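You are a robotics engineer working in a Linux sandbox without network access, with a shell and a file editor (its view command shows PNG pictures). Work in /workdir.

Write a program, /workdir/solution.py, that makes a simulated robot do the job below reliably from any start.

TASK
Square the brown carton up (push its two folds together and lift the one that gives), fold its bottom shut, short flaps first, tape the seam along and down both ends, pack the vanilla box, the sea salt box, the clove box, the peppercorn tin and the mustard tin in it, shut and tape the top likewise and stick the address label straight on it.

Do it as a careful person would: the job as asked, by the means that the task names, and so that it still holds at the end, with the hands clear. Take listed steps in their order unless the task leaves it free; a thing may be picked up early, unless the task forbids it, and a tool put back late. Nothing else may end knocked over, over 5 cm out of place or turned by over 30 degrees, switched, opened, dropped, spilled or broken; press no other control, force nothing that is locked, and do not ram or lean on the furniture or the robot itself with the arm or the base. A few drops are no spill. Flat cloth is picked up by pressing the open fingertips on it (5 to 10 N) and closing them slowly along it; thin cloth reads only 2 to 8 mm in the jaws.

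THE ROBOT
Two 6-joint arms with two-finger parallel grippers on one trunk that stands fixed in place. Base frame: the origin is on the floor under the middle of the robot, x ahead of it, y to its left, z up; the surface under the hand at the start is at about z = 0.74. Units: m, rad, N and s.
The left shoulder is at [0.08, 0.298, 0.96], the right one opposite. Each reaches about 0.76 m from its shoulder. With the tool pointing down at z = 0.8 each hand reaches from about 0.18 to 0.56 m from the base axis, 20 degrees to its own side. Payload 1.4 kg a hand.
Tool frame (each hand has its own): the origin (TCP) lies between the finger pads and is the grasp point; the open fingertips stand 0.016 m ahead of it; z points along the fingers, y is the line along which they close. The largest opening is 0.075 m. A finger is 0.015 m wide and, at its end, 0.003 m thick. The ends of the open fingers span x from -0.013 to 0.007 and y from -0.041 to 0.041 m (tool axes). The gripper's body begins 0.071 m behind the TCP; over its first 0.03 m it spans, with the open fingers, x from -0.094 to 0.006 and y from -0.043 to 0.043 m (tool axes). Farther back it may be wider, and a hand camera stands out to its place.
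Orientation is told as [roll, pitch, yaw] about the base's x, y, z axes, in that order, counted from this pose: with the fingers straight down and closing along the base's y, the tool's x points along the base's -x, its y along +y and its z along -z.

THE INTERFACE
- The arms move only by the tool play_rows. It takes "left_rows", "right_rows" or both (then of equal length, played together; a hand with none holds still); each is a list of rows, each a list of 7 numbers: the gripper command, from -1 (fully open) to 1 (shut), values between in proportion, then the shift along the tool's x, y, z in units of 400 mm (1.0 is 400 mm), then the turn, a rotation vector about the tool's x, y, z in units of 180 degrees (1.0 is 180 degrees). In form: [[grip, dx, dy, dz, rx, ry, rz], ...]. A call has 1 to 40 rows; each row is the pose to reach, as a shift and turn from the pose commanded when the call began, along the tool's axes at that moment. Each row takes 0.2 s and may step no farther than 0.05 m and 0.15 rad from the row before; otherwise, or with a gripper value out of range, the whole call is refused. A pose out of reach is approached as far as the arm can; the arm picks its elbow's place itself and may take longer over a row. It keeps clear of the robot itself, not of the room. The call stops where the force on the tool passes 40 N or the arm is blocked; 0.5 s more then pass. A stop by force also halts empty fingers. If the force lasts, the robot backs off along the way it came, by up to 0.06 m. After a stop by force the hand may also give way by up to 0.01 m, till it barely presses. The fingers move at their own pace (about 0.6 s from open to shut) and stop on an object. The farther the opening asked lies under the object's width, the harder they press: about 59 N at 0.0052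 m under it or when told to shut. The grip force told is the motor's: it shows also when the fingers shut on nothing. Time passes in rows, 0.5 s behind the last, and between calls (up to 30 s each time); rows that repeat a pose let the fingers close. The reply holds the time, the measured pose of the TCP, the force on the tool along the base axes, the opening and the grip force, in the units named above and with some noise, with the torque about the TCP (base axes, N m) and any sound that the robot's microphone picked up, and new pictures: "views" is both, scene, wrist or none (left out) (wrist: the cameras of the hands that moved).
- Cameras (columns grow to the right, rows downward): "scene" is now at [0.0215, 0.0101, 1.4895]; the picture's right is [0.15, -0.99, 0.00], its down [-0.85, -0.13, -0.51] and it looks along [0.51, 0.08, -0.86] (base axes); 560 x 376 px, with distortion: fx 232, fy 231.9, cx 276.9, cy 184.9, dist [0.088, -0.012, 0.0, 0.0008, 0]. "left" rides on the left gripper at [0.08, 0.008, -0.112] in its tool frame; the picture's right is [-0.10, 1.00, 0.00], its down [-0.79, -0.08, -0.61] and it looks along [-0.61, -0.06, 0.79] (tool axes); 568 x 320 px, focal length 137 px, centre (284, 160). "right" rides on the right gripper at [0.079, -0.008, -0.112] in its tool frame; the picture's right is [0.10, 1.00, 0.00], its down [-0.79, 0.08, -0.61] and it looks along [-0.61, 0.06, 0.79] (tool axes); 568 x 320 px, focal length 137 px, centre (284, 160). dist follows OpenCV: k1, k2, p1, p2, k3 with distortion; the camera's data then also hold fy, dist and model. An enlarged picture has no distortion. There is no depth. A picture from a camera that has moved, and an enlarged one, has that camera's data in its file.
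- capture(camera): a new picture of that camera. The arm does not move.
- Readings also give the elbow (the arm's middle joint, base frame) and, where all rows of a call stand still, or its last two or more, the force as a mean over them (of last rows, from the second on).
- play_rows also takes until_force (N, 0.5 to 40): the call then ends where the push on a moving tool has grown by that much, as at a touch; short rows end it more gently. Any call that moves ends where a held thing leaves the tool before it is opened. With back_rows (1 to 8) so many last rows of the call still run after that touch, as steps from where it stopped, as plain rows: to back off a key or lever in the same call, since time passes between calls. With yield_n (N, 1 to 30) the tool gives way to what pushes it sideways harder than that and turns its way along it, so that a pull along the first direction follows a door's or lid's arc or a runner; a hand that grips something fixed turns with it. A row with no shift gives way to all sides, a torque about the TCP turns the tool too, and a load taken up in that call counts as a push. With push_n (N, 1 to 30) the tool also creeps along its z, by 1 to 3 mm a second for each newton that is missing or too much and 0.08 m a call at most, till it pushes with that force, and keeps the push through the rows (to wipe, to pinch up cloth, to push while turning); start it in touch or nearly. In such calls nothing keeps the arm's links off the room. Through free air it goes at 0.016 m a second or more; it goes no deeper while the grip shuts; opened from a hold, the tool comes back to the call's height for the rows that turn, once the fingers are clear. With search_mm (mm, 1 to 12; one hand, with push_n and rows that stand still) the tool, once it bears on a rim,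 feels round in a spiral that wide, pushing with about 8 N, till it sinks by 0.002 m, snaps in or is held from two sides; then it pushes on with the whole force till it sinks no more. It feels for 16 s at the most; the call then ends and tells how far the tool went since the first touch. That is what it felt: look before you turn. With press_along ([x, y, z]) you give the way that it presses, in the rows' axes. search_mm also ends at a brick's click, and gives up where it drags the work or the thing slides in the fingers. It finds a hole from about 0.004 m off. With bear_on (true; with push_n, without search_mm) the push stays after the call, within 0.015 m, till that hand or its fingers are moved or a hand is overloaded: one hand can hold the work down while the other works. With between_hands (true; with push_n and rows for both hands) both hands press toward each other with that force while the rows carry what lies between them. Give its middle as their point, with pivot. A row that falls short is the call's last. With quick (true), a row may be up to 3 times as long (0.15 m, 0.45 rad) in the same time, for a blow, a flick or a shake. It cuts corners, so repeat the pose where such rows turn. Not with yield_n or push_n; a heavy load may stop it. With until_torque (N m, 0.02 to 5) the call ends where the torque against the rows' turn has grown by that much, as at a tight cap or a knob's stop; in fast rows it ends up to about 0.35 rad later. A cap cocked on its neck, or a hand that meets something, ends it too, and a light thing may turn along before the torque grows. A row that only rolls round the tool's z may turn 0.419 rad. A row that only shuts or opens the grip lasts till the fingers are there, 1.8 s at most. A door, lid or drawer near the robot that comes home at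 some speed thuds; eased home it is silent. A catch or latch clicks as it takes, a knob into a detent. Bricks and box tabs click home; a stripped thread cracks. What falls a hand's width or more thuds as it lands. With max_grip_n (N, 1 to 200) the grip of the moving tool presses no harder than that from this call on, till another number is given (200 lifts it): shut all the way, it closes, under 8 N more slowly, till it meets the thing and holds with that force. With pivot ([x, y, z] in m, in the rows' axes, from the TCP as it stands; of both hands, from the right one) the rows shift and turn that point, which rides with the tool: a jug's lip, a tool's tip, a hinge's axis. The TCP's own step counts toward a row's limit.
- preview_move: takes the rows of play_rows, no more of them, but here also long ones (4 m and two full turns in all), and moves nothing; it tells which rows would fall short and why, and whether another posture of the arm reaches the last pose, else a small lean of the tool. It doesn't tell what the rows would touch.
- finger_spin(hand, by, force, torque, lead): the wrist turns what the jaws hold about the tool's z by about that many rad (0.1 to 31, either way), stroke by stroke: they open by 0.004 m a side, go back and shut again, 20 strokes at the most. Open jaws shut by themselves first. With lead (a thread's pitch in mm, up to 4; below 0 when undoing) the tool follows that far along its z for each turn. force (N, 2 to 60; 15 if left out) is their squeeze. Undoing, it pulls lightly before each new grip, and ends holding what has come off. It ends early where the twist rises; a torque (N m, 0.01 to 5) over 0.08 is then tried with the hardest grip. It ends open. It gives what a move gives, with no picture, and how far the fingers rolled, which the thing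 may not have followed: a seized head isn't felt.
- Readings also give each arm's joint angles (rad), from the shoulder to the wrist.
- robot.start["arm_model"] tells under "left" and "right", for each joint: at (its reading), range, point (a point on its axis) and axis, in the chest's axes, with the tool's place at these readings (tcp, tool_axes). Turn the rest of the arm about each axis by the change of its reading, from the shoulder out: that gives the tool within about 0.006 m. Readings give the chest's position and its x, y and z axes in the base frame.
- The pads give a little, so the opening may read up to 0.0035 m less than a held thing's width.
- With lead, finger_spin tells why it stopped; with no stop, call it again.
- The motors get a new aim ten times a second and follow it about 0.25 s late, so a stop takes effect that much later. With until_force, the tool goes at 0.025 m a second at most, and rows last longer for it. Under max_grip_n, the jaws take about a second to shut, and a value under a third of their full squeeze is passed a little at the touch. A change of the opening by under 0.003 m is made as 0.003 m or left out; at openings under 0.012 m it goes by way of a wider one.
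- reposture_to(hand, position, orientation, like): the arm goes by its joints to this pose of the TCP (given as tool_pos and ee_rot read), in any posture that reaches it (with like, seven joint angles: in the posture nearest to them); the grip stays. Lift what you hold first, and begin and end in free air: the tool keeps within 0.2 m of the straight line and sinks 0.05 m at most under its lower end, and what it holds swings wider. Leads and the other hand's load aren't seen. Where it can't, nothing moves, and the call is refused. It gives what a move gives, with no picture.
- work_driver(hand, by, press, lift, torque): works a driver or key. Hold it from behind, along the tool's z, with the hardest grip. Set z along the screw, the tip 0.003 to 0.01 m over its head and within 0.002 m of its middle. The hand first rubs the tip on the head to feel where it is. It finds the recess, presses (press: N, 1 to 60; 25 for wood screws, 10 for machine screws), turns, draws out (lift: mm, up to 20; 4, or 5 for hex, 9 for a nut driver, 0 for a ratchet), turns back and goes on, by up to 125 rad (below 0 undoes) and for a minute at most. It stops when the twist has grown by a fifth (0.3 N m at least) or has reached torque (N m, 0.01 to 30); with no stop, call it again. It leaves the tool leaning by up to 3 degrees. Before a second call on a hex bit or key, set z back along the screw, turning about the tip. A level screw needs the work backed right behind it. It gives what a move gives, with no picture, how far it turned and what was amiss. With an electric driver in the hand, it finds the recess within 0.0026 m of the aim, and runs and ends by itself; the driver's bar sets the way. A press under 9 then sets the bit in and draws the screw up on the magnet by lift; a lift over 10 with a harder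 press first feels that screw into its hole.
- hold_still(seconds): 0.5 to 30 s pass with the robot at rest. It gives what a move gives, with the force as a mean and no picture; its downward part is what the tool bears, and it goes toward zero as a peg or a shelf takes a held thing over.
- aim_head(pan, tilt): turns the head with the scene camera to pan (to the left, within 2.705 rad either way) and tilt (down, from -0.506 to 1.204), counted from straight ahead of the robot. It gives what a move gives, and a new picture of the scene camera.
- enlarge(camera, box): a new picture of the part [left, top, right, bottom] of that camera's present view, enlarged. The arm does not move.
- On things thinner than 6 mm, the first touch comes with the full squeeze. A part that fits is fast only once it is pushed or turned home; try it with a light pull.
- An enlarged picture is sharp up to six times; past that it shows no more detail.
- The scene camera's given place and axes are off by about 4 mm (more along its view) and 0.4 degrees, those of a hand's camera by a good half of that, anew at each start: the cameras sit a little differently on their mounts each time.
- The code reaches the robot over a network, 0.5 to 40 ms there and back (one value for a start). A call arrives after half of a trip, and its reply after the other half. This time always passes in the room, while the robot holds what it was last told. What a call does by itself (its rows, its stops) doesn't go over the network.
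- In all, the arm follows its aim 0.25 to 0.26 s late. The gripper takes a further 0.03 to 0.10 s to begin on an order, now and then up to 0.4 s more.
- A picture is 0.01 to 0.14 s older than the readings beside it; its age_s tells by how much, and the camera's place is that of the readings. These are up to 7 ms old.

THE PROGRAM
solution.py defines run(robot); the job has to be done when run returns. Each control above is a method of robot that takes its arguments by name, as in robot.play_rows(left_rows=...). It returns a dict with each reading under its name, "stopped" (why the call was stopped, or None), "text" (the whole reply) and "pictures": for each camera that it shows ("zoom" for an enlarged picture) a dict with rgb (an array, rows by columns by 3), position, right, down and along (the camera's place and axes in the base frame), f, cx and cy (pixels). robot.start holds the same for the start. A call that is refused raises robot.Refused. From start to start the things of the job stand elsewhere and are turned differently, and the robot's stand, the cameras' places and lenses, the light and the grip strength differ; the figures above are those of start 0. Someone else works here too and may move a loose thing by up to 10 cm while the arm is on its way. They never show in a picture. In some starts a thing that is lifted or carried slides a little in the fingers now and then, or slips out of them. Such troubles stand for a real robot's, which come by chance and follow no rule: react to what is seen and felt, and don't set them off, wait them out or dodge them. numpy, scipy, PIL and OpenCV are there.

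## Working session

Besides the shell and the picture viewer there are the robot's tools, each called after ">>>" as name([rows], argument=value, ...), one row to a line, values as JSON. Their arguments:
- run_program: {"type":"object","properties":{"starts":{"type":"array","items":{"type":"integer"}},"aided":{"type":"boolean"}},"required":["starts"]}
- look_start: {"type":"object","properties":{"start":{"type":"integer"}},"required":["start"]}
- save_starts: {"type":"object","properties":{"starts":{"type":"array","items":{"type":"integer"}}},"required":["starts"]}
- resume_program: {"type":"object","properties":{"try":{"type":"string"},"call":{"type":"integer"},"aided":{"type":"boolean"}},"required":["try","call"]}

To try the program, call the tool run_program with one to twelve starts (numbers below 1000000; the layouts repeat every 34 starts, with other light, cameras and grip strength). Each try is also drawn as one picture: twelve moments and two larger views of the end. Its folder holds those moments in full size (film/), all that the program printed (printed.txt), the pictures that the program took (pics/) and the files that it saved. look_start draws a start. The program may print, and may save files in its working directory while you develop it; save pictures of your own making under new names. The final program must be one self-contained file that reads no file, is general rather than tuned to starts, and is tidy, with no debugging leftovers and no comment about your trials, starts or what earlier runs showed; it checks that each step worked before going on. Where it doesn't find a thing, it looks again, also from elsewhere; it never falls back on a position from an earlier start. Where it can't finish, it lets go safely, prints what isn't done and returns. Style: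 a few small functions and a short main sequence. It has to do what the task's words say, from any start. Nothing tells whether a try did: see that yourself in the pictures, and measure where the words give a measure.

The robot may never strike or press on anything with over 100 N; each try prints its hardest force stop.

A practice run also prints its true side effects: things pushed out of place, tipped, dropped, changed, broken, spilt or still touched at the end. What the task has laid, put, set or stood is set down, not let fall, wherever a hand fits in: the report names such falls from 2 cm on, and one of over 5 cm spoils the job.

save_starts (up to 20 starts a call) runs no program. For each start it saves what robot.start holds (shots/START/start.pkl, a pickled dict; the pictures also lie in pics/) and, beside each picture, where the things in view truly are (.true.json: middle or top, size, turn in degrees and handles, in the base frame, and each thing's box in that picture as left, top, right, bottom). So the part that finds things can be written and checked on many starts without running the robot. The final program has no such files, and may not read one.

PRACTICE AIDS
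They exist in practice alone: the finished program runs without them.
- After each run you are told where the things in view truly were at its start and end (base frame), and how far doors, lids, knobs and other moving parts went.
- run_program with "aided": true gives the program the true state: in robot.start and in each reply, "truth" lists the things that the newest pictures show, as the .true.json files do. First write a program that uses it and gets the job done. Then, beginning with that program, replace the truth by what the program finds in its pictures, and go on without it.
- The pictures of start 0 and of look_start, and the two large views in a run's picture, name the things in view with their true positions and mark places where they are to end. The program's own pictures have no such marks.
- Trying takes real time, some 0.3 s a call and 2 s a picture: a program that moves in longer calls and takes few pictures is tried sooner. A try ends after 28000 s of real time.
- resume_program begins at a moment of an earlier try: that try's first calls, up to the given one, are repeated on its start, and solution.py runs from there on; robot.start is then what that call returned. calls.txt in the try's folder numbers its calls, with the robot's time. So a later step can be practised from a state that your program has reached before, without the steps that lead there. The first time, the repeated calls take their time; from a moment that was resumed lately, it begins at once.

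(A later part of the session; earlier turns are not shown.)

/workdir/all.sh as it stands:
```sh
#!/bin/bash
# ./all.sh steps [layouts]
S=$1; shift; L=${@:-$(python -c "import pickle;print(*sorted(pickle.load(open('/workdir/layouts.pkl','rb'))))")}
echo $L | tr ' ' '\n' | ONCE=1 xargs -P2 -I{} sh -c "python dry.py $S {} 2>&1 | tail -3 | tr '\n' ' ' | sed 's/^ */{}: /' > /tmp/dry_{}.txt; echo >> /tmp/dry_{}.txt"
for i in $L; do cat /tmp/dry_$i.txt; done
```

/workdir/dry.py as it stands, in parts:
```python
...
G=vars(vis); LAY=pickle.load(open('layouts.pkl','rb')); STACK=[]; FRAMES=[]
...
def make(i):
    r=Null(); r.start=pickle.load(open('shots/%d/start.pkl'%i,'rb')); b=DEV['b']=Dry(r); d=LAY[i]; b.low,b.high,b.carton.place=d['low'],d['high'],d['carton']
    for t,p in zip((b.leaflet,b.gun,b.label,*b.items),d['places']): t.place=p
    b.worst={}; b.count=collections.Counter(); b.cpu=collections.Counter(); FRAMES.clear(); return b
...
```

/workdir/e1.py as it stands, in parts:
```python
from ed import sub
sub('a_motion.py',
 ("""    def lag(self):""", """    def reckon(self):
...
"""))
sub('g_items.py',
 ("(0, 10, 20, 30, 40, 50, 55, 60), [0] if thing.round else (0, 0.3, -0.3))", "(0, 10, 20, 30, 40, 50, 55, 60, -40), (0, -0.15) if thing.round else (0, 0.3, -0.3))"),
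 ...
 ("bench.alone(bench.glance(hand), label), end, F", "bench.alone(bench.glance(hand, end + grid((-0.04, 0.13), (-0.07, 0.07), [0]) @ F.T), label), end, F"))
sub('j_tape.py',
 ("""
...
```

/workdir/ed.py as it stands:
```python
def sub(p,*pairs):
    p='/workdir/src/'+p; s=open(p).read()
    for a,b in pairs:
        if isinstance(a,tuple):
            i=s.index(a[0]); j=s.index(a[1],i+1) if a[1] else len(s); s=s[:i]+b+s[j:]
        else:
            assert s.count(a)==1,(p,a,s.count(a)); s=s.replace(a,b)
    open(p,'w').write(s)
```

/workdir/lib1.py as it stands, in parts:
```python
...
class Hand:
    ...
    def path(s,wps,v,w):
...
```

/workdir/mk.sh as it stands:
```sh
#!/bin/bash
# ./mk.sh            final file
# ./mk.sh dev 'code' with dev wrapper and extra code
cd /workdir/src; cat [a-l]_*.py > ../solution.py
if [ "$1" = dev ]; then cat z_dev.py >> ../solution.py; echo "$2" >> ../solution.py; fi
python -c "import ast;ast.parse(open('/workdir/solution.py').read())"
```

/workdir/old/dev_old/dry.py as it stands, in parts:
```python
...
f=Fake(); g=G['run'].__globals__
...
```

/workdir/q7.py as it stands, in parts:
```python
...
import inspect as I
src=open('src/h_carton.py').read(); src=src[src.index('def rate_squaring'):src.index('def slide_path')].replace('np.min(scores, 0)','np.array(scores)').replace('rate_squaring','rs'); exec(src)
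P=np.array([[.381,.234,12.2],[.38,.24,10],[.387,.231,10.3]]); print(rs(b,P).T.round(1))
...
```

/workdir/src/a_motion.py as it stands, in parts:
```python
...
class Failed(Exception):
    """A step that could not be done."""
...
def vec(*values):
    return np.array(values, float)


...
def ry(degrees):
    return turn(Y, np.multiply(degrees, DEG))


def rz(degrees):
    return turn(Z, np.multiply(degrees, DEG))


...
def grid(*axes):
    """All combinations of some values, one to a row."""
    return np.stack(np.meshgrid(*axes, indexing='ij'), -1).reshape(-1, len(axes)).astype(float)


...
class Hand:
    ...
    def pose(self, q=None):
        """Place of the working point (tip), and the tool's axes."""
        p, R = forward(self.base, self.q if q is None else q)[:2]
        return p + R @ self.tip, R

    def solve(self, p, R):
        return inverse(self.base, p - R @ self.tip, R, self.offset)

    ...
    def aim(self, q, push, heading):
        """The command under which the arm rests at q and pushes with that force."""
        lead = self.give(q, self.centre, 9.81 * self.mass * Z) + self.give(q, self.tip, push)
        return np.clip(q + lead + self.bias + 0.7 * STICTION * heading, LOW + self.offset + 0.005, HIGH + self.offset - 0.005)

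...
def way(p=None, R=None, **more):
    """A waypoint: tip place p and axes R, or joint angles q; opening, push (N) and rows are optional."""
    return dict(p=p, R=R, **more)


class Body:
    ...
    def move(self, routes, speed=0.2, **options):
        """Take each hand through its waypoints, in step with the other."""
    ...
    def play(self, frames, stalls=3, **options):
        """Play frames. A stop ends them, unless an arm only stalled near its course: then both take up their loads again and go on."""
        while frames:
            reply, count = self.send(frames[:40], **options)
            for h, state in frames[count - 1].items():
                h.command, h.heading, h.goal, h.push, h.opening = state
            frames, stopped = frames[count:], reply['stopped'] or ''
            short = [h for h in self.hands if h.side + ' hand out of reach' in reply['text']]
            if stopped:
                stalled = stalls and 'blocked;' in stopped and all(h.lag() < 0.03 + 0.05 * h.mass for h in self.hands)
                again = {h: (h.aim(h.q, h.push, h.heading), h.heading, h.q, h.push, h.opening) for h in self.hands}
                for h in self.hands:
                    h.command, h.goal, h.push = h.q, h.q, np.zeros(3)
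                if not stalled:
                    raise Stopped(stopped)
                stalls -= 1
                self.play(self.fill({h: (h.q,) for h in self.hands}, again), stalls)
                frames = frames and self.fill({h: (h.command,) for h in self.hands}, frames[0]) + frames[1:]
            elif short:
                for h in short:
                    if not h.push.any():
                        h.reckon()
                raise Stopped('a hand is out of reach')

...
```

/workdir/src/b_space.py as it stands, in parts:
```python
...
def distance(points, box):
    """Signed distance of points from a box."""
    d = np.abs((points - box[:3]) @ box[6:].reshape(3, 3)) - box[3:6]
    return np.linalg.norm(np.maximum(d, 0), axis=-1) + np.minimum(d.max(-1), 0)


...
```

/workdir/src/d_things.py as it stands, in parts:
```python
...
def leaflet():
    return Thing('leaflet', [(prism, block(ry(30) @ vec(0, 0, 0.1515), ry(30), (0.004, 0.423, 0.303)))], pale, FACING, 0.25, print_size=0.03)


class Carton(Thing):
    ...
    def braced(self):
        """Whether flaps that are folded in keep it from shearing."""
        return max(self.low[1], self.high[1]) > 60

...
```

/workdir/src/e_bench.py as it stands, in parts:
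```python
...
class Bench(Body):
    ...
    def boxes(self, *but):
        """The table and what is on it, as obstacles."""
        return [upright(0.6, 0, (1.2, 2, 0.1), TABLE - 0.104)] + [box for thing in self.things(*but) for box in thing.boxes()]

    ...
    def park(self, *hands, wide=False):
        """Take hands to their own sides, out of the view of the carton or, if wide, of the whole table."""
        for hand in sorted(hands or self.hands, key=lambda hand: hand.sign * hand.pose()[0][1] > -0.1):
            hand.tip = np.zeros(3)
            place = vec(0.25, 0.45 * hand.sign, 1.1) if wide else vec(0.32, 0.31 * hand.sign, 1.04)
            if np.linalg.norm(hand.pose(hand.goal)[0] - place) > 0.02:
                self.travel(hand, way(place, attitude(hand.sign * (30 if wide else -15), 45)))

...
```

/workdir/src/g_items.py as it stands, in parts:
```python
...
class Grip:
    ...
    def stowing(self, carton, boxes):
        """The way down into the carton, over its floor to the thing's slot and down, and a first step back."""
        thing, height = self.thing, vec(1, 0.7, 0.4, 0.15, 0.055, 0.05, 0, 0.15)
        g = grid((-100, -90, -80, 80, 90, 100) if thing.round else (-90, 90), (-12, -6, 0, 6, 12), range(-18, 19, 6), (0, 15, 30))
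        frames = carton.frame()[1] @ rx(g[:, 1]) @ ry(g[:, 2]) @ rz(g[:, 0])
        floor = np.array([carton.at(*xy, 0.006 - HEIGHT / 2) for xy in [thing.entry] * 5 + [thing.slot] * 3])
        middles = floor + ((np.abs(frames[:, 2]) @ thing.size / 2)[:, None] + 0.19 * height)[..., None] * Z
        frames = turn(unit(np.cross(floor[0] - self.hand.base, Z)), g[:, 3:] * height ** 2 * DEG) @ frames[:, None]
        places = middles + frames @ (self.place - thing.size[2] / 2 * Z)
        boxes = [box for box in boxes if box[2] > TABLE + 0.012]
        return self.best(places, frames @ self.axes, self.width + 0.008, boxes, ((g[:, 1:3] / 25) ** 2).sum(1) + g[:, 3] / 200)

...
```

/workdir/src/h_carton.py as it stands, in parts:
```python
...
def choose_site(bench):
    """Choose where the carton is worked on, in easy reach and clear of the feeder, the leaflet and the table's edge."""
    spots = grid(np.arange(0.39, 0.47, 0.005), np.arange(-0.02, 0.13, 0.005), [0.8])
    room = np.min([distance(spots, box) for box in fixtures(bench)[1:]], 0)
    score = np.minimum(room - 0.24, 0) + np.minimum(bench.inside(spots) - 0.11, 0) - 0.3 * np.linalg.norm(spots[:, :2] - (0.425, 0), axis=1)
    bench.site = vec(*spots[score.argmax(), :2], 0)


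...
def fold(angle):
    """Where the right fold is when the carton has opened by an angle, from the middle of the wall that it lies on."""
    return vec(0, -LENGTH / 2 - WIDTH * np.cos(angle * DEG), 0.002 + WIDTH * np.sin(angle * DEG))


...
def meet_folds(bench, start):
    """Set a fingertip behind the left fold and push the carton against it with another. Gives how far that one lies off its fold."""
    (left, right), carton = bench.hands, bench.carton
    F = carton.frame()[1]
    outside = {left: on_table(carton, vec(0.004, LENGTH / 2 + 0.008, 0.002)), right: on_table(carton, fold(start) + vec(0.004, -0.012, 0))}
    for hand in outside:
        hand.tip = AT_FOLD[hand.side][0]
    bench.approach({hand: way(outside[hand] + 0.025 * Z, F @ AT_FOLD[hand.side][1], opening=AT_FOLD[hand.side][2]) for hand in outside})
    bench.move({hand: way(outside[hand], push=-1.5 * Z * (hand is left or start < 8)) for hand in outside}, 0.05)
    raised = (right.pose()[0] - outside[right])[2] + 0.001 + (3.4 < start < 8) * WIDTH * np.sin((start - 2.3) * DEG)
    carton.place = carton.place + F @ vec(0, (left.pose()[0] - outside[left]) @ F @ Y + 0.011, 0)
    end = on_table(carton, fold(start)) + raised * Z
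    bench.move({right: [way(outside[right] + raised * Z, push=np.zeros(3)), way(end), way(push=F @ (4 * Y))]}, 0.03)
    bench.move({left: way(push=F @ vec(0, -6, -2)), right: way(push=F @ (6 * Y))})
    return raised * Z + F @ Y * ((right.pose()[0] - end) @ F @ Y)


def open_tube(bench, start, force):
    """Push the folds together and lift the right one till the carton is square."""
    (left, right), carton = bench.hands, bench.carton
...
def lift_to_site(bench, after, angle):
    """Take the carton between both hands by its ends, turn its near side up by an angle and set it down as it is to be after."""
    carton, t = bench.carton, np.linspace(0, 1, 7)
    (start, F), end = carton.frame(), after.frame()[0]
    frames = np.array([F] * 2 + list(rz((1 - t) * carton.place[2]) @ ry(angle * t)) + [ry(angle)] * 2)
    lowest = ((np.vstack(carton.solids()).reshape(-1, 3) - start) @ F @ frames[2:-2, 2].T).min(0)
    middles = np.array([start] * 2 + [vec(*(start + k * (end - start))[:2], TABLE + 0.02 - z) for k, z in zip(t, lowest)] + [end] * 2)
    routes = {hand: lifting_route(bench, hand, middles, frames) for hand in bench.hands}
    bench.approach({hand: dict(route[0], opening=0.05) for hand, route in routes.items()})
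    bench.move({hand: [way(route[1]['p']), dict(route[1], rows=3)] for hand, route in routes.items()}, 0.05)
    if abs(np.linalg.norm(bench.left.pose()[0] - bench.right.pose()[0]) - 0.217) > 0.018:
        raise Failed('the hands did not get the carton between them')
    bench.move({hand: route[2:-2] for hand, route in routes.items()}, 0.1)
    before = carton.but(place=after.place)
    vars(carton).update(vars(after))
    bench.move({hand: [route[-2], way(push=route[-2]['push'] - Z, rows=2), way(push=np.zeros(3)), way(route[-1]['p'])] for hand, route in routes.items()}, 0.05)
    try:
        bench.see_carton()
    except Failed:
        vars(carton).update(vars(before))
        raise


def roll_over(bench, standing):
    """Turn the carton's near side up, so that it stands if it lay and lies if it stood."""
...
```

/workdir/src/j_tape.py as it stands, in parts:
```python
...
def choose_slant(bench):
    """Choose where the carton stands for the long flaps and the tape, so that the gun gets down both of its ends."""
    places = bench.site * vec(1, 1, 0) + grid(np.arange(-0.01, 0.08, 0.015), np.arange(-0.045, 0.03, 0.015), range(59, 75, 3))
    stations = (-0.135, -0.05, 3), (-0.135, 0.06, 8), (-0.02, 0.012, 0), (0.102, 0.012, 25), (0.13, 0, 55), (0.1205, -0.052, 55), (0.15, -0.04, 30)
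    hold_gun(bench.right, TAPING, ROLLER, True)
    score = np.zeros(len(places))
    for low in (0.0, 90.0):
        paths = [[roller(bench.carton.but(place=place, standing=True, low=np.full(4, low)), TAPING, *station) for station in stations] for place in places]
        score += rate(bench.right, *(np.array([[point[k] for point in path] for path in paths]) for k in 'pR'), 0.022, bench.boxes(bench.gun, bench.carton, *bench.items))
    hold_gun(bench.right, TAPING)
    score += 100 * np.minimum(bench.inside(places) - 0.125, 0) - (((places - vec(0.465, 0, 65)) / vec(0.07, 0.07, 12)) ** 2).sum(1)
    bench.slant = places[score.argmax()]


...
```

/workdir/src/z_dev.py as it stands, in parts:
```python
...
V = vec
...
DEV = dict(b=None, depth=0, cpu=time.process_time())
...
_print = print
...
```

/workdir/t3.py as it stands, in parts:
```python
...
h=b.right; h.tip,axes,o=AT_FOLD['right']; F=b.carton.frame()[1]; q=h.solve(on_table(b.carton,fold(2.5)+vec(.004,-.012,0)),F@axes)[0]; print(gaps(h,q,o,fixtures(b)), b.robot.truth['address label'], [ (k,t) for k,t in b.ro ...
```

```bash
cd /workdir && python - <<'E'
from ed import sub
sub('a_motion.py',
 ("""        \"\"\"Play frames. A stop ends them, unless an arm only stalled near its course: then both take up their loads again and go on.\"\"\"""",
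  """        \"\"\"Play frames. A stop ends them, unless an arm only stalled near its course: then both take up their loads again,
        the stalled one less of it each time, and go on.\"\"\""""),
 ("""                again = {h: (h.aim(h.q, h.push, h.heading), h.heading, h.q, h.push, h.opening) for h in self.hands}
""", """                share = {h: (stalls / 3) ** 2 if h.side in stopped else 1 for h in self.hands}
                again = {h: (h.q + share[h] * (h.aim(h.q, h.push, h.heading) - h.q), h.heading, h.q, h.push, h.opening) for h in self.hands}
"""))
sub('h_carton.py',
 ("""    bench.move({left: way(push=F @ vec(0, -6, -2)), right: way(push=F @ (6 * Y))})
    return raised * Z + F @ Y * ((right.pose()[0] - end) @ F @ Y)
""", """    bench.move({left: way(push=F @ vec(0, -6, -2)), right: way(push=F @ (6 * Y))})
    beyond = lambda: (right.pose()[0] - end) @ F @ Y
    if beyond() > 0.008:
        bench.move({right: way(opening=0.02, rows=4)})
    return raised * Z + F @ Y * beyond()
"""),
 ('''push the carton against it with another. Gives how far that one lies off its fold."""''',
  '''push the carton against it with another. Gives how far that one lies off its fold.
    A fold that slides in between the fingers needs more room there to open."""'''),
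 ("""- 0.3 * np.linalg.norm(spots[:, :2] - (0.425, 0), axis=1)
""", """- 0.3 * np.linalg.norm(spots[:, :2] - (0.425, 0), axis=1)
    score -= 0.5 * np.maximum(np.linalg.norm((spots - bench.right.base)[:, :2], axis=1) - 0.5, 0)
"""))
sub('g_items.py',
 ('''"""The way down into the carton, over its floor to the thing's slot and down, and a first step back."""''',
  '''"""The way down between the long flaps, aside and on down, over the floor to the thing's slot and down, and a first step back."""'''),
 ("vec(1, 0.7, 0.4, 0.15, 0.055, 0.05, 0, 0.15)", "vec(1, 0.65, 0.3, 0.26, 0.055, 0.05, 0, 0.19)"),
 ("for xy in [thing.entry] * 5 + [thing.slot] * 3])", "for xy in [thing.entry * vec(0.2, 1)] * 3 + [thing.entry] * 2 + [thing.slot] * 3])"))
sub('j_tape.py',
 ("np.arange(-0.045, 0.03, 0.015), range(59, 75, 3))", "np.arange(-0.09, 0.03, 0.015), range(59, 75, 3))"),
 ("""    bench.slant = places""", """    score += 100 * np.minimum(np.min([distance(places * vec(1, 1, 0) + 0.8 * Z, box) for box in bench.label.boxes()], 0) - 0.18, 0)
    bench.slant = places"""))
E
./mk.sh && cat dry.py | head -80; time ./all.sh 9 10 18
```

```text
from vis import *
import vis, collections; _print=vis._print
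G=vars(vis); LAY=pickle.load(open('layouts.pkl','rb')); STACK=[]; FRAMES=[]
class Dry(Bench):
    def play(b, frames, **k):
        if not frames: return
        Q={h:np.array([f[h][2] if h in f else h.goal for f in frames]) for h in b.hands}; name='/'.join(STACK[-1:]); b.robot.t+=.2*len(frames)+.5; b.robot.n+=1
        free=sys._getframe(2).f_code.co_name=='travel'; S={}
        for h in b.hands:
            op=frames[-1][h][4] if h in frames[-1] else h.opening; op=max(op,h.width if h in b.held else 0); S[h]=arm_spheres(h,Q[h],op)
            if h not in frames[0]: continue
            note=lambda k,v:b.worst.__setitem__((name,h.side[0],k),min(v,b.worst.get((name,h.side[0],k),9)))
            note('trunk',gaps(h,Q[h],op,TRUNK).min()-.002)
            mine=b.held.get(h); 
            for t in b.things(*b.packed):
                if t is b.gun and (name in('take_gun','lay_gun') and h is b.right or b.right in b.held and not isinstance(b.held[b.right],Grip)): continue
                if isinstance(mine,Grip) and mine.thing is t or name in('pick','lay') and t is DEV.get('thing'): continue
                if t is b.carton and not free and name not in('pick','lay','take_gun','lay_gun','take_label'): continue
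                note(t.name[:5]+'*'*free,gaps(h,Q[h],op,t.boxes()).min()-(.008 if free else .004))
            note('joint',np.minimum(np.array([f[h][0] for f in frames])-LOW,HIGH-np.array([f[h][0] for f in frames])).min()/10-.0006)
            note('table',gaps(h,Q[h],op,b.boxes()[:1]).min()+.004)
        (c1,r1),(c2,r2)=S.values(); k=(name,'b','arms'); b.worst[k]=min(b.worst.get(k,9),(np.linalg.norm(c1[::2,:,None]-c2[::2,None],axis=-1)-r1[:,None]-r2+.03*(np.arange(len(r2))>=len(r2)-len(b.right.load))).min()-.04)
        FRAMES.append((name,{h.side:Q[h] for h in b.hands},freeze(b)))
        for h in frames[0]:
            h.command,h.heading,h.goal,h.push,h.opening=frames[-1][h]; h.q=h.goal; h.width=h.opening
            if h.opening==0:
                if h in b.held: h.width=b.held[h].width if isinstance(b.held[h],Grip) else .021
                elif name=='pick': h.width=DEV['grip'].width
                elif name=='take_gun': h.width=.021
        b.heard+='heard: rip snap\n'
        h=b.right
        if name=='start_strip' and abs(np.linalg.norm(h.push[:2])-4)<.01:
            p,R=h.pose()
            if p[2]>b.carton.at(0,0,.068)[2]: h.q=h.solve(p+.02*b.carton.frame()[1]@Y,R)[0]
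    def settle(b,*hands): b.robot.t+=.9
    def wait(b,s): b.robot.t+=s
    def sight(b,h,t): return True
    def seek(b,*a): pass
    def glance(b,h,p=None): pass
    def alone(b,v,t): pass
    def see_carton(b,*a,**k):
        b.park()
        if STACK[-1]=='fold_long_flaps' and 'doubts' in k: b.carton.high[[0,2]]=54
        return b.carton
def watch(name):
    f=G[name]
    def g(b,*a,**k):
        STACK.append(name); t=time.time()
        if name in('pick','lay'): DEV['grip']=a[0]; DEV['thing']=a[0].thing
        if name in('shift','slide','spin'): b.count[name]+=1
        try: return f(b,*a,**k)
        finally: STACK.pop(); b.cpu[name]+=time.time()-t
    g.__name__=name; G[name]=g
def _say(*a):
    e=sys.exc_info()[1]; tb=traceback.extract_tb(e.__traceback__) if e else []
    _print('   ',*a,[('%s:%d'%(f.name,f.lineno)) for f in tb if f.name not in('g','insist')][-4:])
    if os.environ.get('ONCE') and 'caught' not in str(a): raise SystemExit
G['print']=_say
G['keep']=lambda *a:None; G['log']=lambda *a,loud=False: loud and _print('   ',STACK,*a); G['in_fingers']=lambda b,g:g; G['survey']=lambda b:b.park(wide=True)
def _cal(b,*a): pass
G['find_label']=lambda v,e,a,s:(e,a); G['label_in_scene']=lambda b,e,a,s:(e,a)
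G['see_hold']=lambda *a:True; G['JAM']=int(os.environ.get('JAM',0)); G['calibrate']=_cal; G['taped']=lambda b:True
for n in TRACED:
    if n in G: watch(n)
STEPS[:]=[(n,G[f.__name__]) for n,f in STEPS]
def make(i):
    r=Null(); r.start=pickle.load(open('shots/%d/start.pkl'%i,'rb')); b=DEV['b']=Dry(r); d=LAY[i]; b.low,b.high,b.carton.place=d['low'],d['high'],d['carton']
    for t,p in zip((b.leaflet,b.gun,b.label,*b.items),d['places']): t.place=p
    b.worst={}; b.count=collections.Counter(); b.cpu=collections.Counter(); FRAMES.clear(); return b
def go(i,steps=None):
    b=make(i); t=time.time()
    try:
        for n,f in STEPS[:steps]: f(b)
        end='ok'
    except Failed as e: end='FAILED %s: %s'%(n,e)
    print(i,end,'t%.0f cpu%.0f'%(b.robot.t,time.time()-t),'site',b.site[:2],b.slant,b.gun_rest,*['%s%d'%x for x in b.count.items()],'|',*['%s:%s:%s%.0f'%(*k,v*1e3) for k,v in b.worst.items() if v<-.0005],flush=True); return b
if __name__=='__main__':
    for i in (sys.argv[2:] or sorted(LAY)): go(int(i),int(sys.argv[1]))
10: Trying again: the right hand cannot reach [ 0.401 -0.008  0.947] ['roll_over:222', 'lift_to_site:204', 'move:235', 'steps:210'] 
18: 18 ok t1104 cpu112 site [0.39  0.075] [ 0.455  0.03  65.   ] [ 0.46 -0.4  50.  ] shift6 slide2 spin7 | lay:l:carto-7 lift_to_site:r:addre-1 fold_short_flaps:l:carto*-2 finish_strip:r:trunk-2 cover_short_flaps:b:arms-9 take_label:r:addre-5 
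real	1m52.944s
user	2m35.918s
sys	0m2.414s
```

```bash
cd /workdir && cat > /tmp/l10.py <<'E'
import sys; sys.path.insert(0,'/workdir'); sys.argv=['x']
import os; os.chdir('/workdir')
from dry import *
for i in sorted(LAY):
    b=make(i); choose_site(b)
    if b.site[1]>0.03 or i==23: choose_slant(b); _print(i,b.site,b.slant,b.low,b.high,b.label.place,b.leaflet.place)
b=make(10); _print([x[:6] for x in b.label.boxes()])
E
python /tmp/l10.py; grep -n "def braced" -A4 src/d_things.py; grep -n "def inside" -A4 src/e_bench.py
```

```text
118:    def braced(self):
119-        """Whether flaps that are folded in keep it from shearing."""
120-        return max(self.low[1], self.high[1]) > 60
121-
122-    def frame(self, place=None):
28:    def inside(self, points):
29-        """How far points lie inside the edges of the table."""
30-        return np.minimum(points[..., :2] - self.low, self.high - points[..., :2]).min(-1)
31-
32-    def travel(self, hand, point, boxes=None, speed=0.25):Traceback (most recent call last):
  File "/tmp/l10.py", line 6, in <module>
    if b.site[1]>0.03 or i==23: choose_slant(b); _print(i,b.site,b.slant,b.low,b.high,b.label.place,b.leaflet.place)
                                                 ^^^^^^
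NameError: name '_print' is not defined. Did you mean: 'print'?
```

```bash
cd /workdir && sed -i 's/_print(/vis._print(/g' /tmp/l10.py && python /tmp/l10.py
```

```text
5 [0.42 0.04 0.  ] [ 0.485  0.01  65.   ] [ 0.292 -0.6  ] [0.9   0.588] [ 0.516 -0.251  4.   ] [0.745 0.055 4.806]
10 [0.39 0.1  0.  ] [ 0.455  0.04  71.   ] [ 0.192 -0.548] [0.9   0.652] [ 0.4   -0.203 -7.   ] [ 0.681  0.115 -8.25 ]
18 [0.39  0.075 0.   ] [ 0.455  0.03  65.   ] [ 0.19  -0.552] [0.9   0.632] [ 0.45  -0.212  2.   ] [  0.634   0.193 -10.25 ]
19 [0.42 0.03 0.  ] [ 0.485  0.    65.   ] [ 0.196 -0.6  ] [0.9   0.592] [ 0.475 -0.269  6.   ] [ 0.667  0.174 -3.737]
22 [0.4  0.05 0.  ] [ 0.465  0.035 65.   ] [ 0.288 -0.552] [0.9   0.628] [ 0.597 -0.187 -5.368] [0.766 0.152 6.779]
23 [0.425 0.    0.   ] [ 0.49  0.   65.  ] [ 0.244 -0.7  ] [0.9   0.484] [ 0.607 -0.366 -3.387] [ 0.706 -0.021  2.952]
28 [0.405 0.035 0.   ] [ 0.455  0.005 65.   ] [ 0.288 -0.544] [0.9   0.644] [ 0.593 -0.21  -7.356] [  0.75    0.114 -12.231]
31 [0.39 0.05 0.  ] [ 0.455  0.02  68.   ] [ 0.28 -0.54] [0.9   0.628] [ 0.578 -0.198 -3.74 ] [0.714 0.122 0.882]
[array([ 0.4  , -0.203,  0.815,  0.057,  0.038,  0.   ]), array([ 0.424, -0.206,  0.777,  0.062,  0.06 ,  0.037])]
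```

```bash
cd /workdir && cat > /tmp/l10.py <<'E'
import sys; sys.path.insert(0,'/workdir'); sys.argv=['x']
import os; os.chdir('/workdir')
from dry import *
P=vis._print
b=make(10); choose_site(b); c=b.carton
b.items=[]
old=G['rate']
def spy(hand,places,axes,opening,boxes,spare=0):
    s=old(hand,places,axes,opening,boxes,spare); DEV['last']=(hand,places,axes,s); return s
G['rate']=spy
lr=G['lifting_route']
def lr2(bench,hand,m,f):
    r=lr(bench,hand,m,f); _,places,axes,s=DEV['last']
    g = grid((15, 30, *range(40, 81, 5)), (26, 32, 38), (26, 32, 38, 48, 58)[:3 + 2 * bench.carton.braced()], (0, 8))
    k=(s-(((g - (55, 32, 32, 0)) / (50, 40, 16, 10)) ** 2).sum(1)).argmax()
    q,mg=hand.solve(places[k],axes[k]); P(hand.side,g[k],s[k].round(2),(s>-99).sum(),mg.round(2))
    if hand.side=='right': P(q.round(2)); P(np.round(sorted(s)[::-1][:10],1))
    return r
G['lifting_route']=lr2
for st,low,high in ((True,np.zeros(4),np.full(4,90.)),(False,np.full(4,90.),np.zeros(4))):
    vars(c).update(place=b.site.copy(),standing=st,low=low,high=high,shear=90.); b.park()
    try: roll_over(b,not st)
    except Failed as e: P('FAILED',e)
E
python /tmp/l10.py
```

```text
Traceback (most recent call last):
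  File "/tmp/l10.py", line 22, in <module>
    try: roll_over(b,not st)
         ~~~~~~~~~^^^^^^^^^^
  File "/workdir/src/z_dev.py", line 98, in g
    try: return f(b, *a, **k)
                ~^^^^^^^^^^^^
  File "/workdir/src/h_carton.py", line 217, in roll_over
    carton = bench.see_carton()
  File "/workdir/dry.py", line 43, in see_carton
    if STACK[-1]=='fold_long_flaps' and 'doubts' in k: b.carton.high[[0,2]]=54
       ~~~~~^^^^
IndexError: list index out of range
```

```bash
cd /workdir && sed -i 's/try: roll_over(b/try: G["roll_over"](b/' /tmp/l10.py && python /tmp/l10.py
```

```text
left [75. 38. 32.  0.] 3.32 135 [0.23 0.28 0.27 0.37 0.45 0.52 0.58 0.45 0.27 0.33 0.22]
right [55. 32. 32.  0.] -99.0 0 [ 0.23  0.19  0.19  0.09  0.   -0.06 -0.09 -0.1  -0.06 -0.06  0.04]
[[ 0.35  0.43  2.68 -1.13 -0.71  1.83]
 [ 0.42  0.52  2.65 -1.2  -0.64  1.87]
 [ 0.42  0.41  2.65 -1.1  -0.64  1.87]
 [ 0.4   0.23  2.54 -0.64 -0.71  1.97]
 [ 0.37  0.2   2.39 -0.27 -0.79  2.06]
 [ 0.35  0.26  2.23  0.03 -0.87  2.12]
 [ 0.32  0.39  2.07  0.29 -0.96  2.15]
 [ 0.3   0.56  1.89  0.53 -1.04  2.16]
 [ 0.28  0.78  1.69  0.79 -1.12  2.12]
 [ 0.28  0.83  1.7   0.73 -1.12  2.12]
 [ 0.24  0.81  1.69  0.87 -1.11  2.01]]
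[-99. -99. -99. -99. -99. -99. -99. -99. -99. -99.]
FAILED the right hand cannot reach [ 0.378 -0.008  0.942]
left [80. 32. 32.  0.] 2.7 79 [0.14 0.12 0.2  0.26 0.34 0.42 0.49 0.41 0.22 0.27 0.16]
right [65. 38. 48.  0.] -1.12 10 [0.09 0.05 0.15 0.17 0.09 0.04 0.01 0.02 0.07 0.07 0.13]
[[ 0.38  0.63  2.7  -1.44 -0.55  1.76]
 [ 0.45  0.7   2.65 -1.48 -0.48  1.78]
 [ 0.45  0.59  2.67 -1.39 -0.48  1.78]
 [ 0.42  0.3   2.57 -0.81 -0.55  1.89]
 [ 0.39  0.2   2.38 -0.33 -0.63  1.97]
 [ 0.36  0.23  2.17  0.07 -0.7   2.02]
 [ 0.34  0.34  1.93  0.43 -0.77  2.05]
 [ 0.32  0.52  1.67  0.78 -0.81  2.04]
 [ 0.31  0.76  1.36  1.16 -0.82  1.99]
 [ 0.31  0.79  1.39  1.09 -0.82  1.99]
 [ 0.27  0.76  1.39  1.17 -0.82  1.93]]
[ 0.2 -0.4 -0.5 -0.6 -1.1 -1.1 -1.1 -1.2 -3.3 -3.3]
```

```bash
cd /workdir && python - <<'E'
from ed import sub
sub('h_carton.py',
 ("""    frames = np.array([F] * 2 + list(rz((1 - t) * carton.place[2]) @ ry(angle * t)) + [ry(angle)] * 2)
""", """    frames = (rz(carton.place[2] + t * (after.place - carton.place)[2]) @ ry(angle * t))[[0, 0, *range(7), 6, 6]]
"""))
E
grep -n "site" src/*.py | grep -v z_dev | cut -c1-190; sed -n 122,128p src/d_things.py; cat > /tmp/l10.py <<'E'
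import sys; sys.path.insert(0,'/workdir'); A=sys.argv[1:]; sys.argv=['x']
import os; os.chdir('/workdir')
from dry import *
P=vis._print
old=G['rate']
def spy(hand,places,axes,opening,boxes,spare=0):
    s=old(hand,places,axes,opening,boxes,spare); DEV['last']=(hand,places,axes,s); return s
G['rate']=spy
lr=G['lifting_route']; OUT=[]
def lr2(bench,hand,m,f):
    r=lr(bench,hand,m,f); _,places,axes,s=DEV['last']; OUT.append('%s%.1f(%d)'%(hand.side[0],s.max(),(s>-99).sum()))
    if hand.side=='right': raise Failed('x')
    return r
G['lifting_route']=lr2
b=make(int(A[0])); choose_site(b); c=b.carton; b.items=[]; s0=b.site.copy()
for x in (0.39,0.41,0.43):
  for yaw in (0,6,10,14):
    b.site=V(x,s0[1],yaw); OUT.clear()
    for pl,st,low,high in ((V(0.413,0.26,1),False,np.zeros(4),np.zeros(4)),(b.site,True,np.zeros(4),np.full(4,90.)),(b.site,False,np.zeros(4),np.full(4,90.))):
        vars(c).update(place=pl.copy(),standing=st,low=low,high=high,shear=90.); b.park()
        try: G['roll_over'](b,not st)
        except Failed as e: pass
        if pl[1]>.25:
            vars(c).update(place=b.site.copy())
            try: G['roll_over'](b,not st)
            except Failed as e: pass
    P(A[0],b.site,*OUT)
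E
python /tmp/l10.py 10 & python /tmp/l10.py 18 > /tmp/o18; wait; cat /tmp/o18
```

```text
src/e_bench.py:19:        self.site = self.slant = self.gun_home = self.gun_rest = None
src/g_items.py:140:    ready = bench.carton.but(place=bench.site, shear=90.0, standing=True, low=np.full(4, 90.0), high=vec(0, -30, 0, -30))
src/g_items.py:184:    if (np.abs(carton.place - bench.site) > vec(0.04, 0.05, 14)).any():
src/g_items.py:187:        shift(bench, thing, [site_zone(bench)])
src/h_carton.py:16:def choose_site(bench):
src/h_carton.py:22:    bench.site = vec(*spots[score.argmax(), :2], 0)
src/h_carton.py:25:def site_zone(bench):
src/h_carton.py:26:    return upright(bench.site[0] + 0.015, bench.site[1], (0.36, 0.4, 0.1), TABLE)
src/h_carton.py:65:    effort = np.linalg.norm((places - start) * vec(1, 1, 0.002), axis=1) + np.linalg.norm((places - bench.site) * vec(1, 1, 0.003), axis=1)
src/h_carton.py:78:    return [flat(place, -0.075, (0.27, 0.38, 0.1)) for place in path[1:]] + [flat(path[-1], 0.06, (0.28, 0.24, 0.1)), site_zone(bench)]
src/h_carton.py:192:def lift_to_site(bench, after, angle):
src/h_carton.py:218:    if (np.abs(carton.place - bench.site) > vec(0.025, 0.035, 10)).any():
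src/h_carton.py:219:        lift_to_site(bench, carton.but(place=bench.site), 0)
src/h_carton.py:222:        lift_to_site(bench, carton.but(place=bench.site, standing=standing, low=low, high=high, shear=90.0), 90)
src/i_flaps.py:19:    """Bend two opposite flaps outward, one with each hand."""
src/i_flaps.py:40:    steer(bench, bench.site)
src/i_flaps.py:62:        steer(bench, bench.site)
src/j_tape.py:33:    room = np.min([distance(centres, box) - GUN_SPHERES[:, 3] for box in bench.label.boxes() + [site_zone(bench)]], (0, 2))
src/j_tape.py:51:    places = bench.site * vec(1, 1, 0) + grid(np.arange(-0.01, 0.08, 0.015), np.arange(-0.09, 0.03, 0.015), range(59, 75, 3))
src/l_main.py:30:            points = held.setting(*free_spots(bench, hand, held.thing, [site_zone(bench)]), boxes, hand.base)[1]
src/l_main.py:58:    choose_site(bench)
src/l_main.py:78:    insist(bench, steer, bench.site)
    def frame(self, place=None):
        """The middle of the squared carton, and its axes."""
        x, y, yaw = self.place if place is None else place
        above = BOARD + WIDTH / 2 if not self.standing else HEIGHT / 2 + (0.002 if self.low.min() > 60 else FLAP)
        return vec(x, y, TABLE + above), rz(yaw)

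    def boxes(self, place=None):
10 [0.39 0.1  0.  ] l3.5(113) r0.7(51) l3.1(45) r-99.0(0) l3.5(135) r-99.0(0) l3.5(139) r0.2(10)
10 [0.39 0.1  6.  ] l3.5(106) r-0.5(75) l3.5(63) r0.6(111) l3.5(177) r2.9(189) l3.5(171) r-0.4(179)
10 [ 0.39  0.1  10.  ] l3.5(95) r0.4(93) l3.4(78) r0.4(90) l3.5(188) r3.5(170) l3.5(174) r0.4(153)
10 [ 0.39  0.1  14.  ] l3.5(81) r1.2(105) l3.3(78) r1.2(66) l3.5(175) r3.5(132) l3.5(166) r1.2(121)
10 [0.41 0.1  0.  ] l3.5(114) r-0.9(66) l3.1(36) r-1.3(5) l3.5(117) r2.2(13) l3.5(124) r-0.9(38)
10 [0.41 0.1  6.  ] l3.5(106) r0.1(90) l3.5(66) r0.2(105) l3.5(164) r3.1(185) l3.5(158) r0.1(172)
10 [ 0.41  0.1  10.  ] l3.5(99) r0.8(102) l3.4(66) r0.8(78) l3.5(172) r3.5(156) l3.5(161) r0.8(139)
10 [ 0.41  0.1  14.  ] l3.5(85) r1.8(111) l3.5(75) r1.9(51) l3.5(175) r3.5(108) l3.5(161) r1.9(96)
10 [0.43 0.1  0.  ] l3.5(115) r-0.5(78) l3.1(24) r0.3(26) l3.5(99) r2.3(53) l3.5(99) r-0.7(77)
10 [0.43 0.1  6.  ] l3.5(110) r0.7(99) l3.5(54) r0.7(96) l3.5(146) r3.2(171) l3.5(141) r0.7(160)
10 [ 0.43  0.1  10.  ] l3.5(102) r1.3(111) l3.5(69) r1.4(66) l3.5(159) r3.5(126) l3.5(155) r1.4(117)
10 [ 0.43  0.1  14.  ] l3.5(91) r2.0(114) l3.5(75) r2.0(30) l3.5(173) r3.5(81) l3.5(164) r2.0(60)
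18 [0.39  0.075 0.   ] l3.5(110) r2.8(51) l3.4(54) r2.5(78) l3.5(154) r2.5(113) l3.5(153) r1.5(138)
18 [0.39  0.075 6.   ] l3.5(97) r0.8(75) l3.5(75) r2.1(93) l3.5(178) r3.5(183) l3.5(170) r1.4(167)
18 [ 0.39   0.075 10.   ] l3.5(83) r0.0(92) l3.5(75) r0.6(81) l3.5(173) r3.5(158) l3.5(162) r0.0(147)
18 [ 0.39   0.075 14.   ] l3.5(69) r-0.4(105) l3.4(78) r-0.4(57) l3.4(142) r3.5(126) l3.5(148) r-0.3(115)
18 [0.41  0.075 0.   ] l3.5(111) r1.4(63) l3.3(54) r2.2(102) l3.5(133) r2.6(153) l3.5(134) r1.3(160)
18 [0.41  0.075 6.   ] l3.5(102) r-0.2(84) l3.5(69) r0.8(87) l3.5(165) r3.5(182) l3.5(156) r-0.2(161)
18 [ 0.41   0.075 10.   ] l3.5(91) r-0.5(99) l3.5(78) r-0.3(69) l3.5(174) r3.5(147) l3.5(165) r-0.6(133)
18 [ 0.41   0.075 14.   ] l3.5(75) r-0.4(111) l3.5(78) r-0.8(42) l3.5(171) r3.5(99) l3.5(151) r-0.4(93)
18 [0.43  0.075 0.   ] l3.5(112) r0.5(75) l3.3(42) r1.3(111) l3.5(123) r2.7(189) l3.5(118) r0.8(179)
18 [0.43  0.075 6.   ] l3.5(104) r-0.7(99) l3.5(60) r-0.2(84) l3.5(149) r3.5(160) l3.5(145) r-0.3(151)
18 [ 0.43   0.075 10.   ] l3.5(93) r-0.4(111) l3.5(72) r-0.4(54) l3.5(163) r3.4(117) l3.5(154) r-0.4(108)
18 [ 0.43   0.075 14.   ] l3.5(81) r-0.4(114) l3.5(81) r-0.8(24) l3.5(168) r3.5(69) l3.5(148) r-0.4(63)
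```

```bash
cd /workdir && python - <<'E'
from ed import sub
sub('h_carton.py',
 ("""    bench.site = vec(*spots[score.argmax(), :2], 0)
""", """    x, y = spots[score.argmax(), :2]
    bench.site = vec(x, y, np.interp(y, (0.075, 0.095), (0, 12)))
"""),
 ('''clear of the feeder, the leaflet and the table's edge."""''', '''clear of the feeder, the leaflet and the table's edge.
    Far to the left it has to be turned, or the right wrist would run out of roll."""'''))
E
(./all.sh 9 10 > /tmp/dry10.txt 2>&1; ./all.sh 9 22 >> /tmp/dry10.txt 2>&1 ) &
./mk.sh dev 'RESUME=lambda r:("068_start188",110,lambda b:(square_up(b,iter([18])), insist(b,roll_over,True)))'
```

```text
(no output)
```

>>> resume_program(try="068_start188", call=110, aided=true)

```text
start 188: the program ran to its end; ended at 268 s after 11 calls; force stops 0; side effects: pc carton left is still touched; picture: runs/069_start188/film.png
truly, at the start (base frame, m): vanilla box middle [0.41, 0.347, 0.753], turned -39.0 degrees; brown carton inside top [0.382, 0.138, 0.818], turned -132.0 degrees; sea salt box middle [0.405, 0.534, 0.76], turned 172.0 degrees; clove box middle [0.387, 0.449, 0.758], turned 69.0 degrees; peppercorn tin middle [0.275, 0.456, 0.76], turned 98.0 degrees; mustard tin middle [0.536, 0.431, 0.76], turned 40.0 degrees; address label middle [0.45, -0.212, 0.815], turned -88.0 degrees; red tape gun middle [0.456, -0.376, 0.769], turned -11.0 degrees; label feeder middle [0.476, -0.211, 0.777], turned -88.0 degrees; brown carton left bottom flap middle [0.372, 0.187, 0.748], turned to 0.0 degrees (shut 90.0, open 0.0); brown carton front bottom flap middle [0.349, 0.167, 0.742], turned to 0.0 degrees (shut 90.0, open 0.0); brown carton right top flap middle [0.358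, -0.083, 0.744], turned to -0.0 degrees (shut 90.0, open 0.0); brown carton back top flap middle [0.381, -0.063, 0.751], turned to 0.0 degrees (shut 90.0, open 0.0); brown carton left wall middle [0.435, 0.131, 0.748], turned to 2.0 degrees (shut 90.0, open 0.0); brown carton right wall middle [0.295, -0.026, 0.744], turned to 2.0 degrees (shut 90.0, open 0.0); brown carton back wall middle [0.315, -0.004, 0.751], turned to 178.0 degrees (shut 90.0, open 0.0)
truly, at the end (base frame, m): brown carton middle [0.41, 0.247, 0.742], turned -87.0 degrees; vanilla box middle [0.625, 0.481, 0.753], turned 20.0 degrees; brown carton inside top [0.366, 0.245, 0.818], turned -87.0 degrees; sea salt box middle [0.405, 0.534, 0.76], turned 172.0 degrees; clove box middle [0.523, 0.539, 0.758], turned 40.0 degrees; peppercorn tin middle [0.307, 0.578, 0.76], turned 114.0 degrees; mustard tin middle [0.302, 0.499, 0.76], turned 57.0 degrees; address label middle [0.45, -0.212, 0.815], turned -88.0 degrees; brown carton right wall middle [0.418, 0.067, 0.744], turned to 2.0 degrees (shut 90.0, open 0.0); brown carton back wall middle [0.417, 0.098, 0.751], turned to 178.0 degrees (shut 90.0, open 0.0); brown carton left wall middle [0.409, 0.277, 0.748], turned to 2.0 degrees (shut 90.0, open 0.0); brown carton right bottom flap middle [0.333, 0.064, 0.744], turned to -0.0 degrees (shut 90.0, open 0.0); brown carton left bottom flap middle [0.324, 0.274, 0.748], turned to 0.0 degrees (shut 90.0, open 0.0); brown carton back bottom flap middle [0.328, 0.094, 0.751], turned to 0.0 degrees (shut 90.0, open 0.0); brown carton back top flap middle [0.505, 0.101, 0.751], turned to 0.4 degrees (shut 90.0, open 0.0); brown carton left top flap middle [0.494, 0.281, 0.748], turned to 0.0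 degrees (shut 90.0, open 0.0)
truly, parts that move: brown carton left bottom flap turns from 90 (shut) to 0 (open) degrees: 0 at the start, 0 to 0 on the way, 0 at the end; brown carton front bottom flap turns from 90 (shut) to 0 (open) degrees: 0 at the start, 0 to 0.1 on the way, 0.1 at the end; brown carton right top flap turns from 90 (shut) to 0 (open) degrees: -0 at the start, -0.1 to -0 on the way, -0 at the end; brown carton back top flap turns from 90 (shut) to 0 (open) degrees: 0 at the start, 0 to 0.5 on the way, 0.4 at the end; brown carton left wall turns from 90 (shut) to 0 (open) degrees: 2 at the start, 2 to 2 on the way, 2 at the end; brown carton right wall turns from 90 (shut) to 0 (open) degrees: 2 at the start, 2 to 2 on the way, 2 at the end; brown carton back wall turns from 90 (shut) to 0 (open) degrees: 178 at the start, 178 to 178 on the way, 178 at the end; brown carton back bottom flap turns from 90 (shut) to 0 (open) degrees: 0 at the start, 0 to 0 on the way, 0 at the end
lder + '*')[0], call); keep_fixed(b); then(b); return
                                                                                                                                      ~~~~^^^
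  File "solution.py", line 2389, in <lambda>
    RESUME=lambda r:("068_start188",110,lambda b:(square_up(b,iter([18])), insist(b,roll_over,True)))
                                                  ~~~~~~~~~^^^^^^^^^^^^^^
  File "solution.py", line 2308, in g
    try: return f(b, *a, **k)
                ~^^^^^^^^^^^^
  File "solution.py", line 1469, in square_up
    open_tube(bench, 180 - carton.shear, next(forces))
    ~~~~~~~~~^^^^^^^^^^^^^^^^^^^^^^^^^^^^^^^^^^^^^^^^^
  File "solution.py", line 2308, in g
    try: return f(b, *a, **k)
                ~^^^^^^^^^^^^
  File "solution.py", line 1456, in open_tube
    raise Failed('the folds did not give')
<run_path>.Failed: the folds did not give

#121 268s END cpu 2 TRUE[0.41  0.247 0.819] y2.5 up+y tilt0 sh178.0 bot ?,0,0,-0 top ?,?,0,-0
```

```bash
cd /workdir; cut -c1-165 runs/069_start188/moves.txt
```

```text
#113 250s 12 rows L[0.406 0.373 0.765] e[-1  1 -2] w0 R[ 0.329 -0.303  1.03 ] e[ 3 -2  5] w0 F[-2 -1  1] F[0 1 2] TRUE[0.413 0.259 0.819] y0.4 up+y tilt0 sh178.0 bot
#114 253s 12 rows L[0.406 0.373 0.765] e[-1  1 -2] w0 R[ 0.409 -0.009  0.772] e[ 0 -1  0] w10 F[-2 -2  1] F[-1 -1  1] TRUE[0.413 0.259 0.819] y0.5 up+y tilt0 sh178.0
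#115 254s 2 rows L[0.408 0.371 0.767] e[ 1 -1  0] w0 R[ 0.412 -0.007  0.774] e[3 1 1] w10 F[ 2  3 -1] F[-3 -1  0] TRUE[0.413 0.259 0.819] y0.4 up+y tilt0 sh178.0 bot
#116 256s 3 rows L[0.408 0.371 0.74 ] e[ 0  0 -2] w0 R[ 0.408 -0.009  0.744] e[-1 -1 -4] w10 F[-2 -1  2] F[0 0 2] TRUE[0.413 0.259 0.819] y0.5 up+y tilt0 sh178.0 bot
#117 257s 7 rows L[0.407 0.372 0.74 ] e[ 0  0 -2] w0 R[0.407 0.029 0.754] e[ 2 14  9] w10 F[0 0 1] F[-1 -1  1] TRUE[0.413 0.267 0.819] y0.3 up+y tilt0 sh178.0 bot ?,
#118 258s 3 rows L[0.397 0.348 0.744] e[-11 -23   2] w0 R[0.406 0.039 0.762] e[ 2 24 17] w10 F[2 1 0] F[-1 -2  1] TRUE[0.409 0.245 0.82 ] y3.0 up+y tilt1 sh178.0 bot
#119 260s 4 rows L[0.397 0.348 0.744] e[-11 -24   2] w0 R[0.407 0.041 0.763] e[ 2 26 18] w20 F[-1  1  1] F[0 0 1] TRUE[0.409 0.245 0.82 ] y3.1 up+y tilt1 sh178.0 bot
#120 265s 20 rows L[0.387 0.333 0.747] e[-20 -38   5] w0 R[0.395 0.101 0.844] e[-9 11 -7] w20 F[-1 -2  1] F[-4 -3 -2] TRUE[0.409 0.243 0.819] y3.1 up+y tilt0 sh178.0
#121 268s 14 rows L[0.389 0.338 0.746] e[-18 -33   4] w0 R[0.413 0.058 0.766] e[ 8 18 18] w20 F[-1 -2  3] F[2 2 0] TRUE[0.41  0.247 0.819] y2.5 up+y tilt0 sh178.0 bo
--
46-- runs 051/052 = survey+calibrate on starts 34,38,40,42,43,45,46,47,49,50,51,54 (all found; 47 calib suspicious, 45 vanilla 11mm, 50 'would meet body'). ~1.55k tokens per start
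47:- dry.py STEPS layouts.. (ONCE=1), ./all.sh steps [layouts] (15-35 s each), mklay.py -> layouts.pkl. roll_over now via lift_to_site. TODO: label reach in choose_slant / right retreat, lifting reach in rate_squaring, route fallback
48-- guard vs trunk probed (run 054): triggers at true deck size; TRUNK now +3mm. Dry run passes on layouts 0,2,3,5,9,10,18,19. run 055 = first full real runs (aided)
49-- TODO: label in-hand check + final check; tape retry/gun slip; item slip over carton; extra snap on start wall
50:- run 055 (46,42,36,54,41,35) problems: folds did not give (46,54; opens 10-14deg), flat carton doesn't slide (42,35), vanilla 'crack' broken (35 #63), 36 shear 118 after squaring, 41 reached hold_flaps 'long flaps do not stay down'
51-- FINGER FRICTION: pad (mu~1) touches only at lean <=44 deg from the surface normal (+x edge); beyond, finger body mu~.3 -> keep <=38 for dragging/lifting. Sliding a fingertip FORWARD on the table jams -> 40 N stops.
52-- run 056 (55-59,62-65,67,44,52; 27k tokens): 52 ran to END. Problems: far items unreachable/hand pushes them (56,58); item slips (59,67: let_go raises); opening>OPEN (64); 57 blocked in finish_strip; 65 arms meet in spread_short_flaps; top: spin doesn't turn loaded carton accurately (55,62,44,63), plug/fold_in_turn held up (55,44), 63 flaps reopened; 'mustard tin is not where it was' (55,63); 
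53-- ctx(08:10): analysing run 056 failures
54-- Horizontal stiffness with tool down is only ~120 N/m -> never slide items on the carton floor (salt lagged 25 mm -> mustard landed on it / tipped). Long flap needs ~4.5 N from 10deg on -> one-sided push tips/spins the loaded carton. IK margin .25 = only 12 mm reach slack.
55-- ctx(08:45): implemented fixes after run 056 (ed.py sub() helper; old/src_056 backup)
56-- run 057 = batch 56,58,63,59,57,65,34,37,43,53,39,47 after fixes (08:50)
--
68-- run 064 = batch 74,79,82,83,84,85,94,95,100,80,76,88 aided after fixes A-F (12:50)
69:- run 064 results: done 74,79,85,100,80,76. Failed: 82 (bottom tape not stick, then carton look), 83 (folds did not give x5), 84 (peppercorn at (.195,.095) cannot be moved/found), 94 (top tape not stick x15, label not got x5), 95 (squaring meets body, then look fails), 88 (top short flaps 40N stop x5); 74 top tape redo, 100 label 2nd try
70-- ctx(14:20) diag 064: 88 = near long flap 3deg inward blocks short flaps; 82/94/74 = gun pivoted 3-17deg / slid 11mm in fingers (disturbance) -> in-hand check on red hub; stall check needs rip in LAST move; rel.py/snd.sh print moves/sounds
71-- 14:50 jam fix (spread_flaps), suited(middle), park order, left lifting reach; dev JAM=n forces jam path; run 066 next
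72-- run 066: 9/12; fails 94 (sight mustard), 78 (lay_out loop), 70 (label 40N)
73-- ctx(15:45): fixes after 066: per-camera cast, label pinch, lay_out; 96 = tape really cut 15 mm under near edge (cause unknown), 2nd strip mended it
74-- run 067 = aided dev batch 146,157,160,166,169,154,155,159,167,149,165,140 (15:50)
75-- run 067 results 8/12: 146 vanilla at x=.218 not found; 154,155 folds did not give then carton shot left; 149 carton look + packing at x=.336; 159 top flap/tape retries; 165 reach in top tape; 157 folds 2nd try; 166 'held thing left' #77
```

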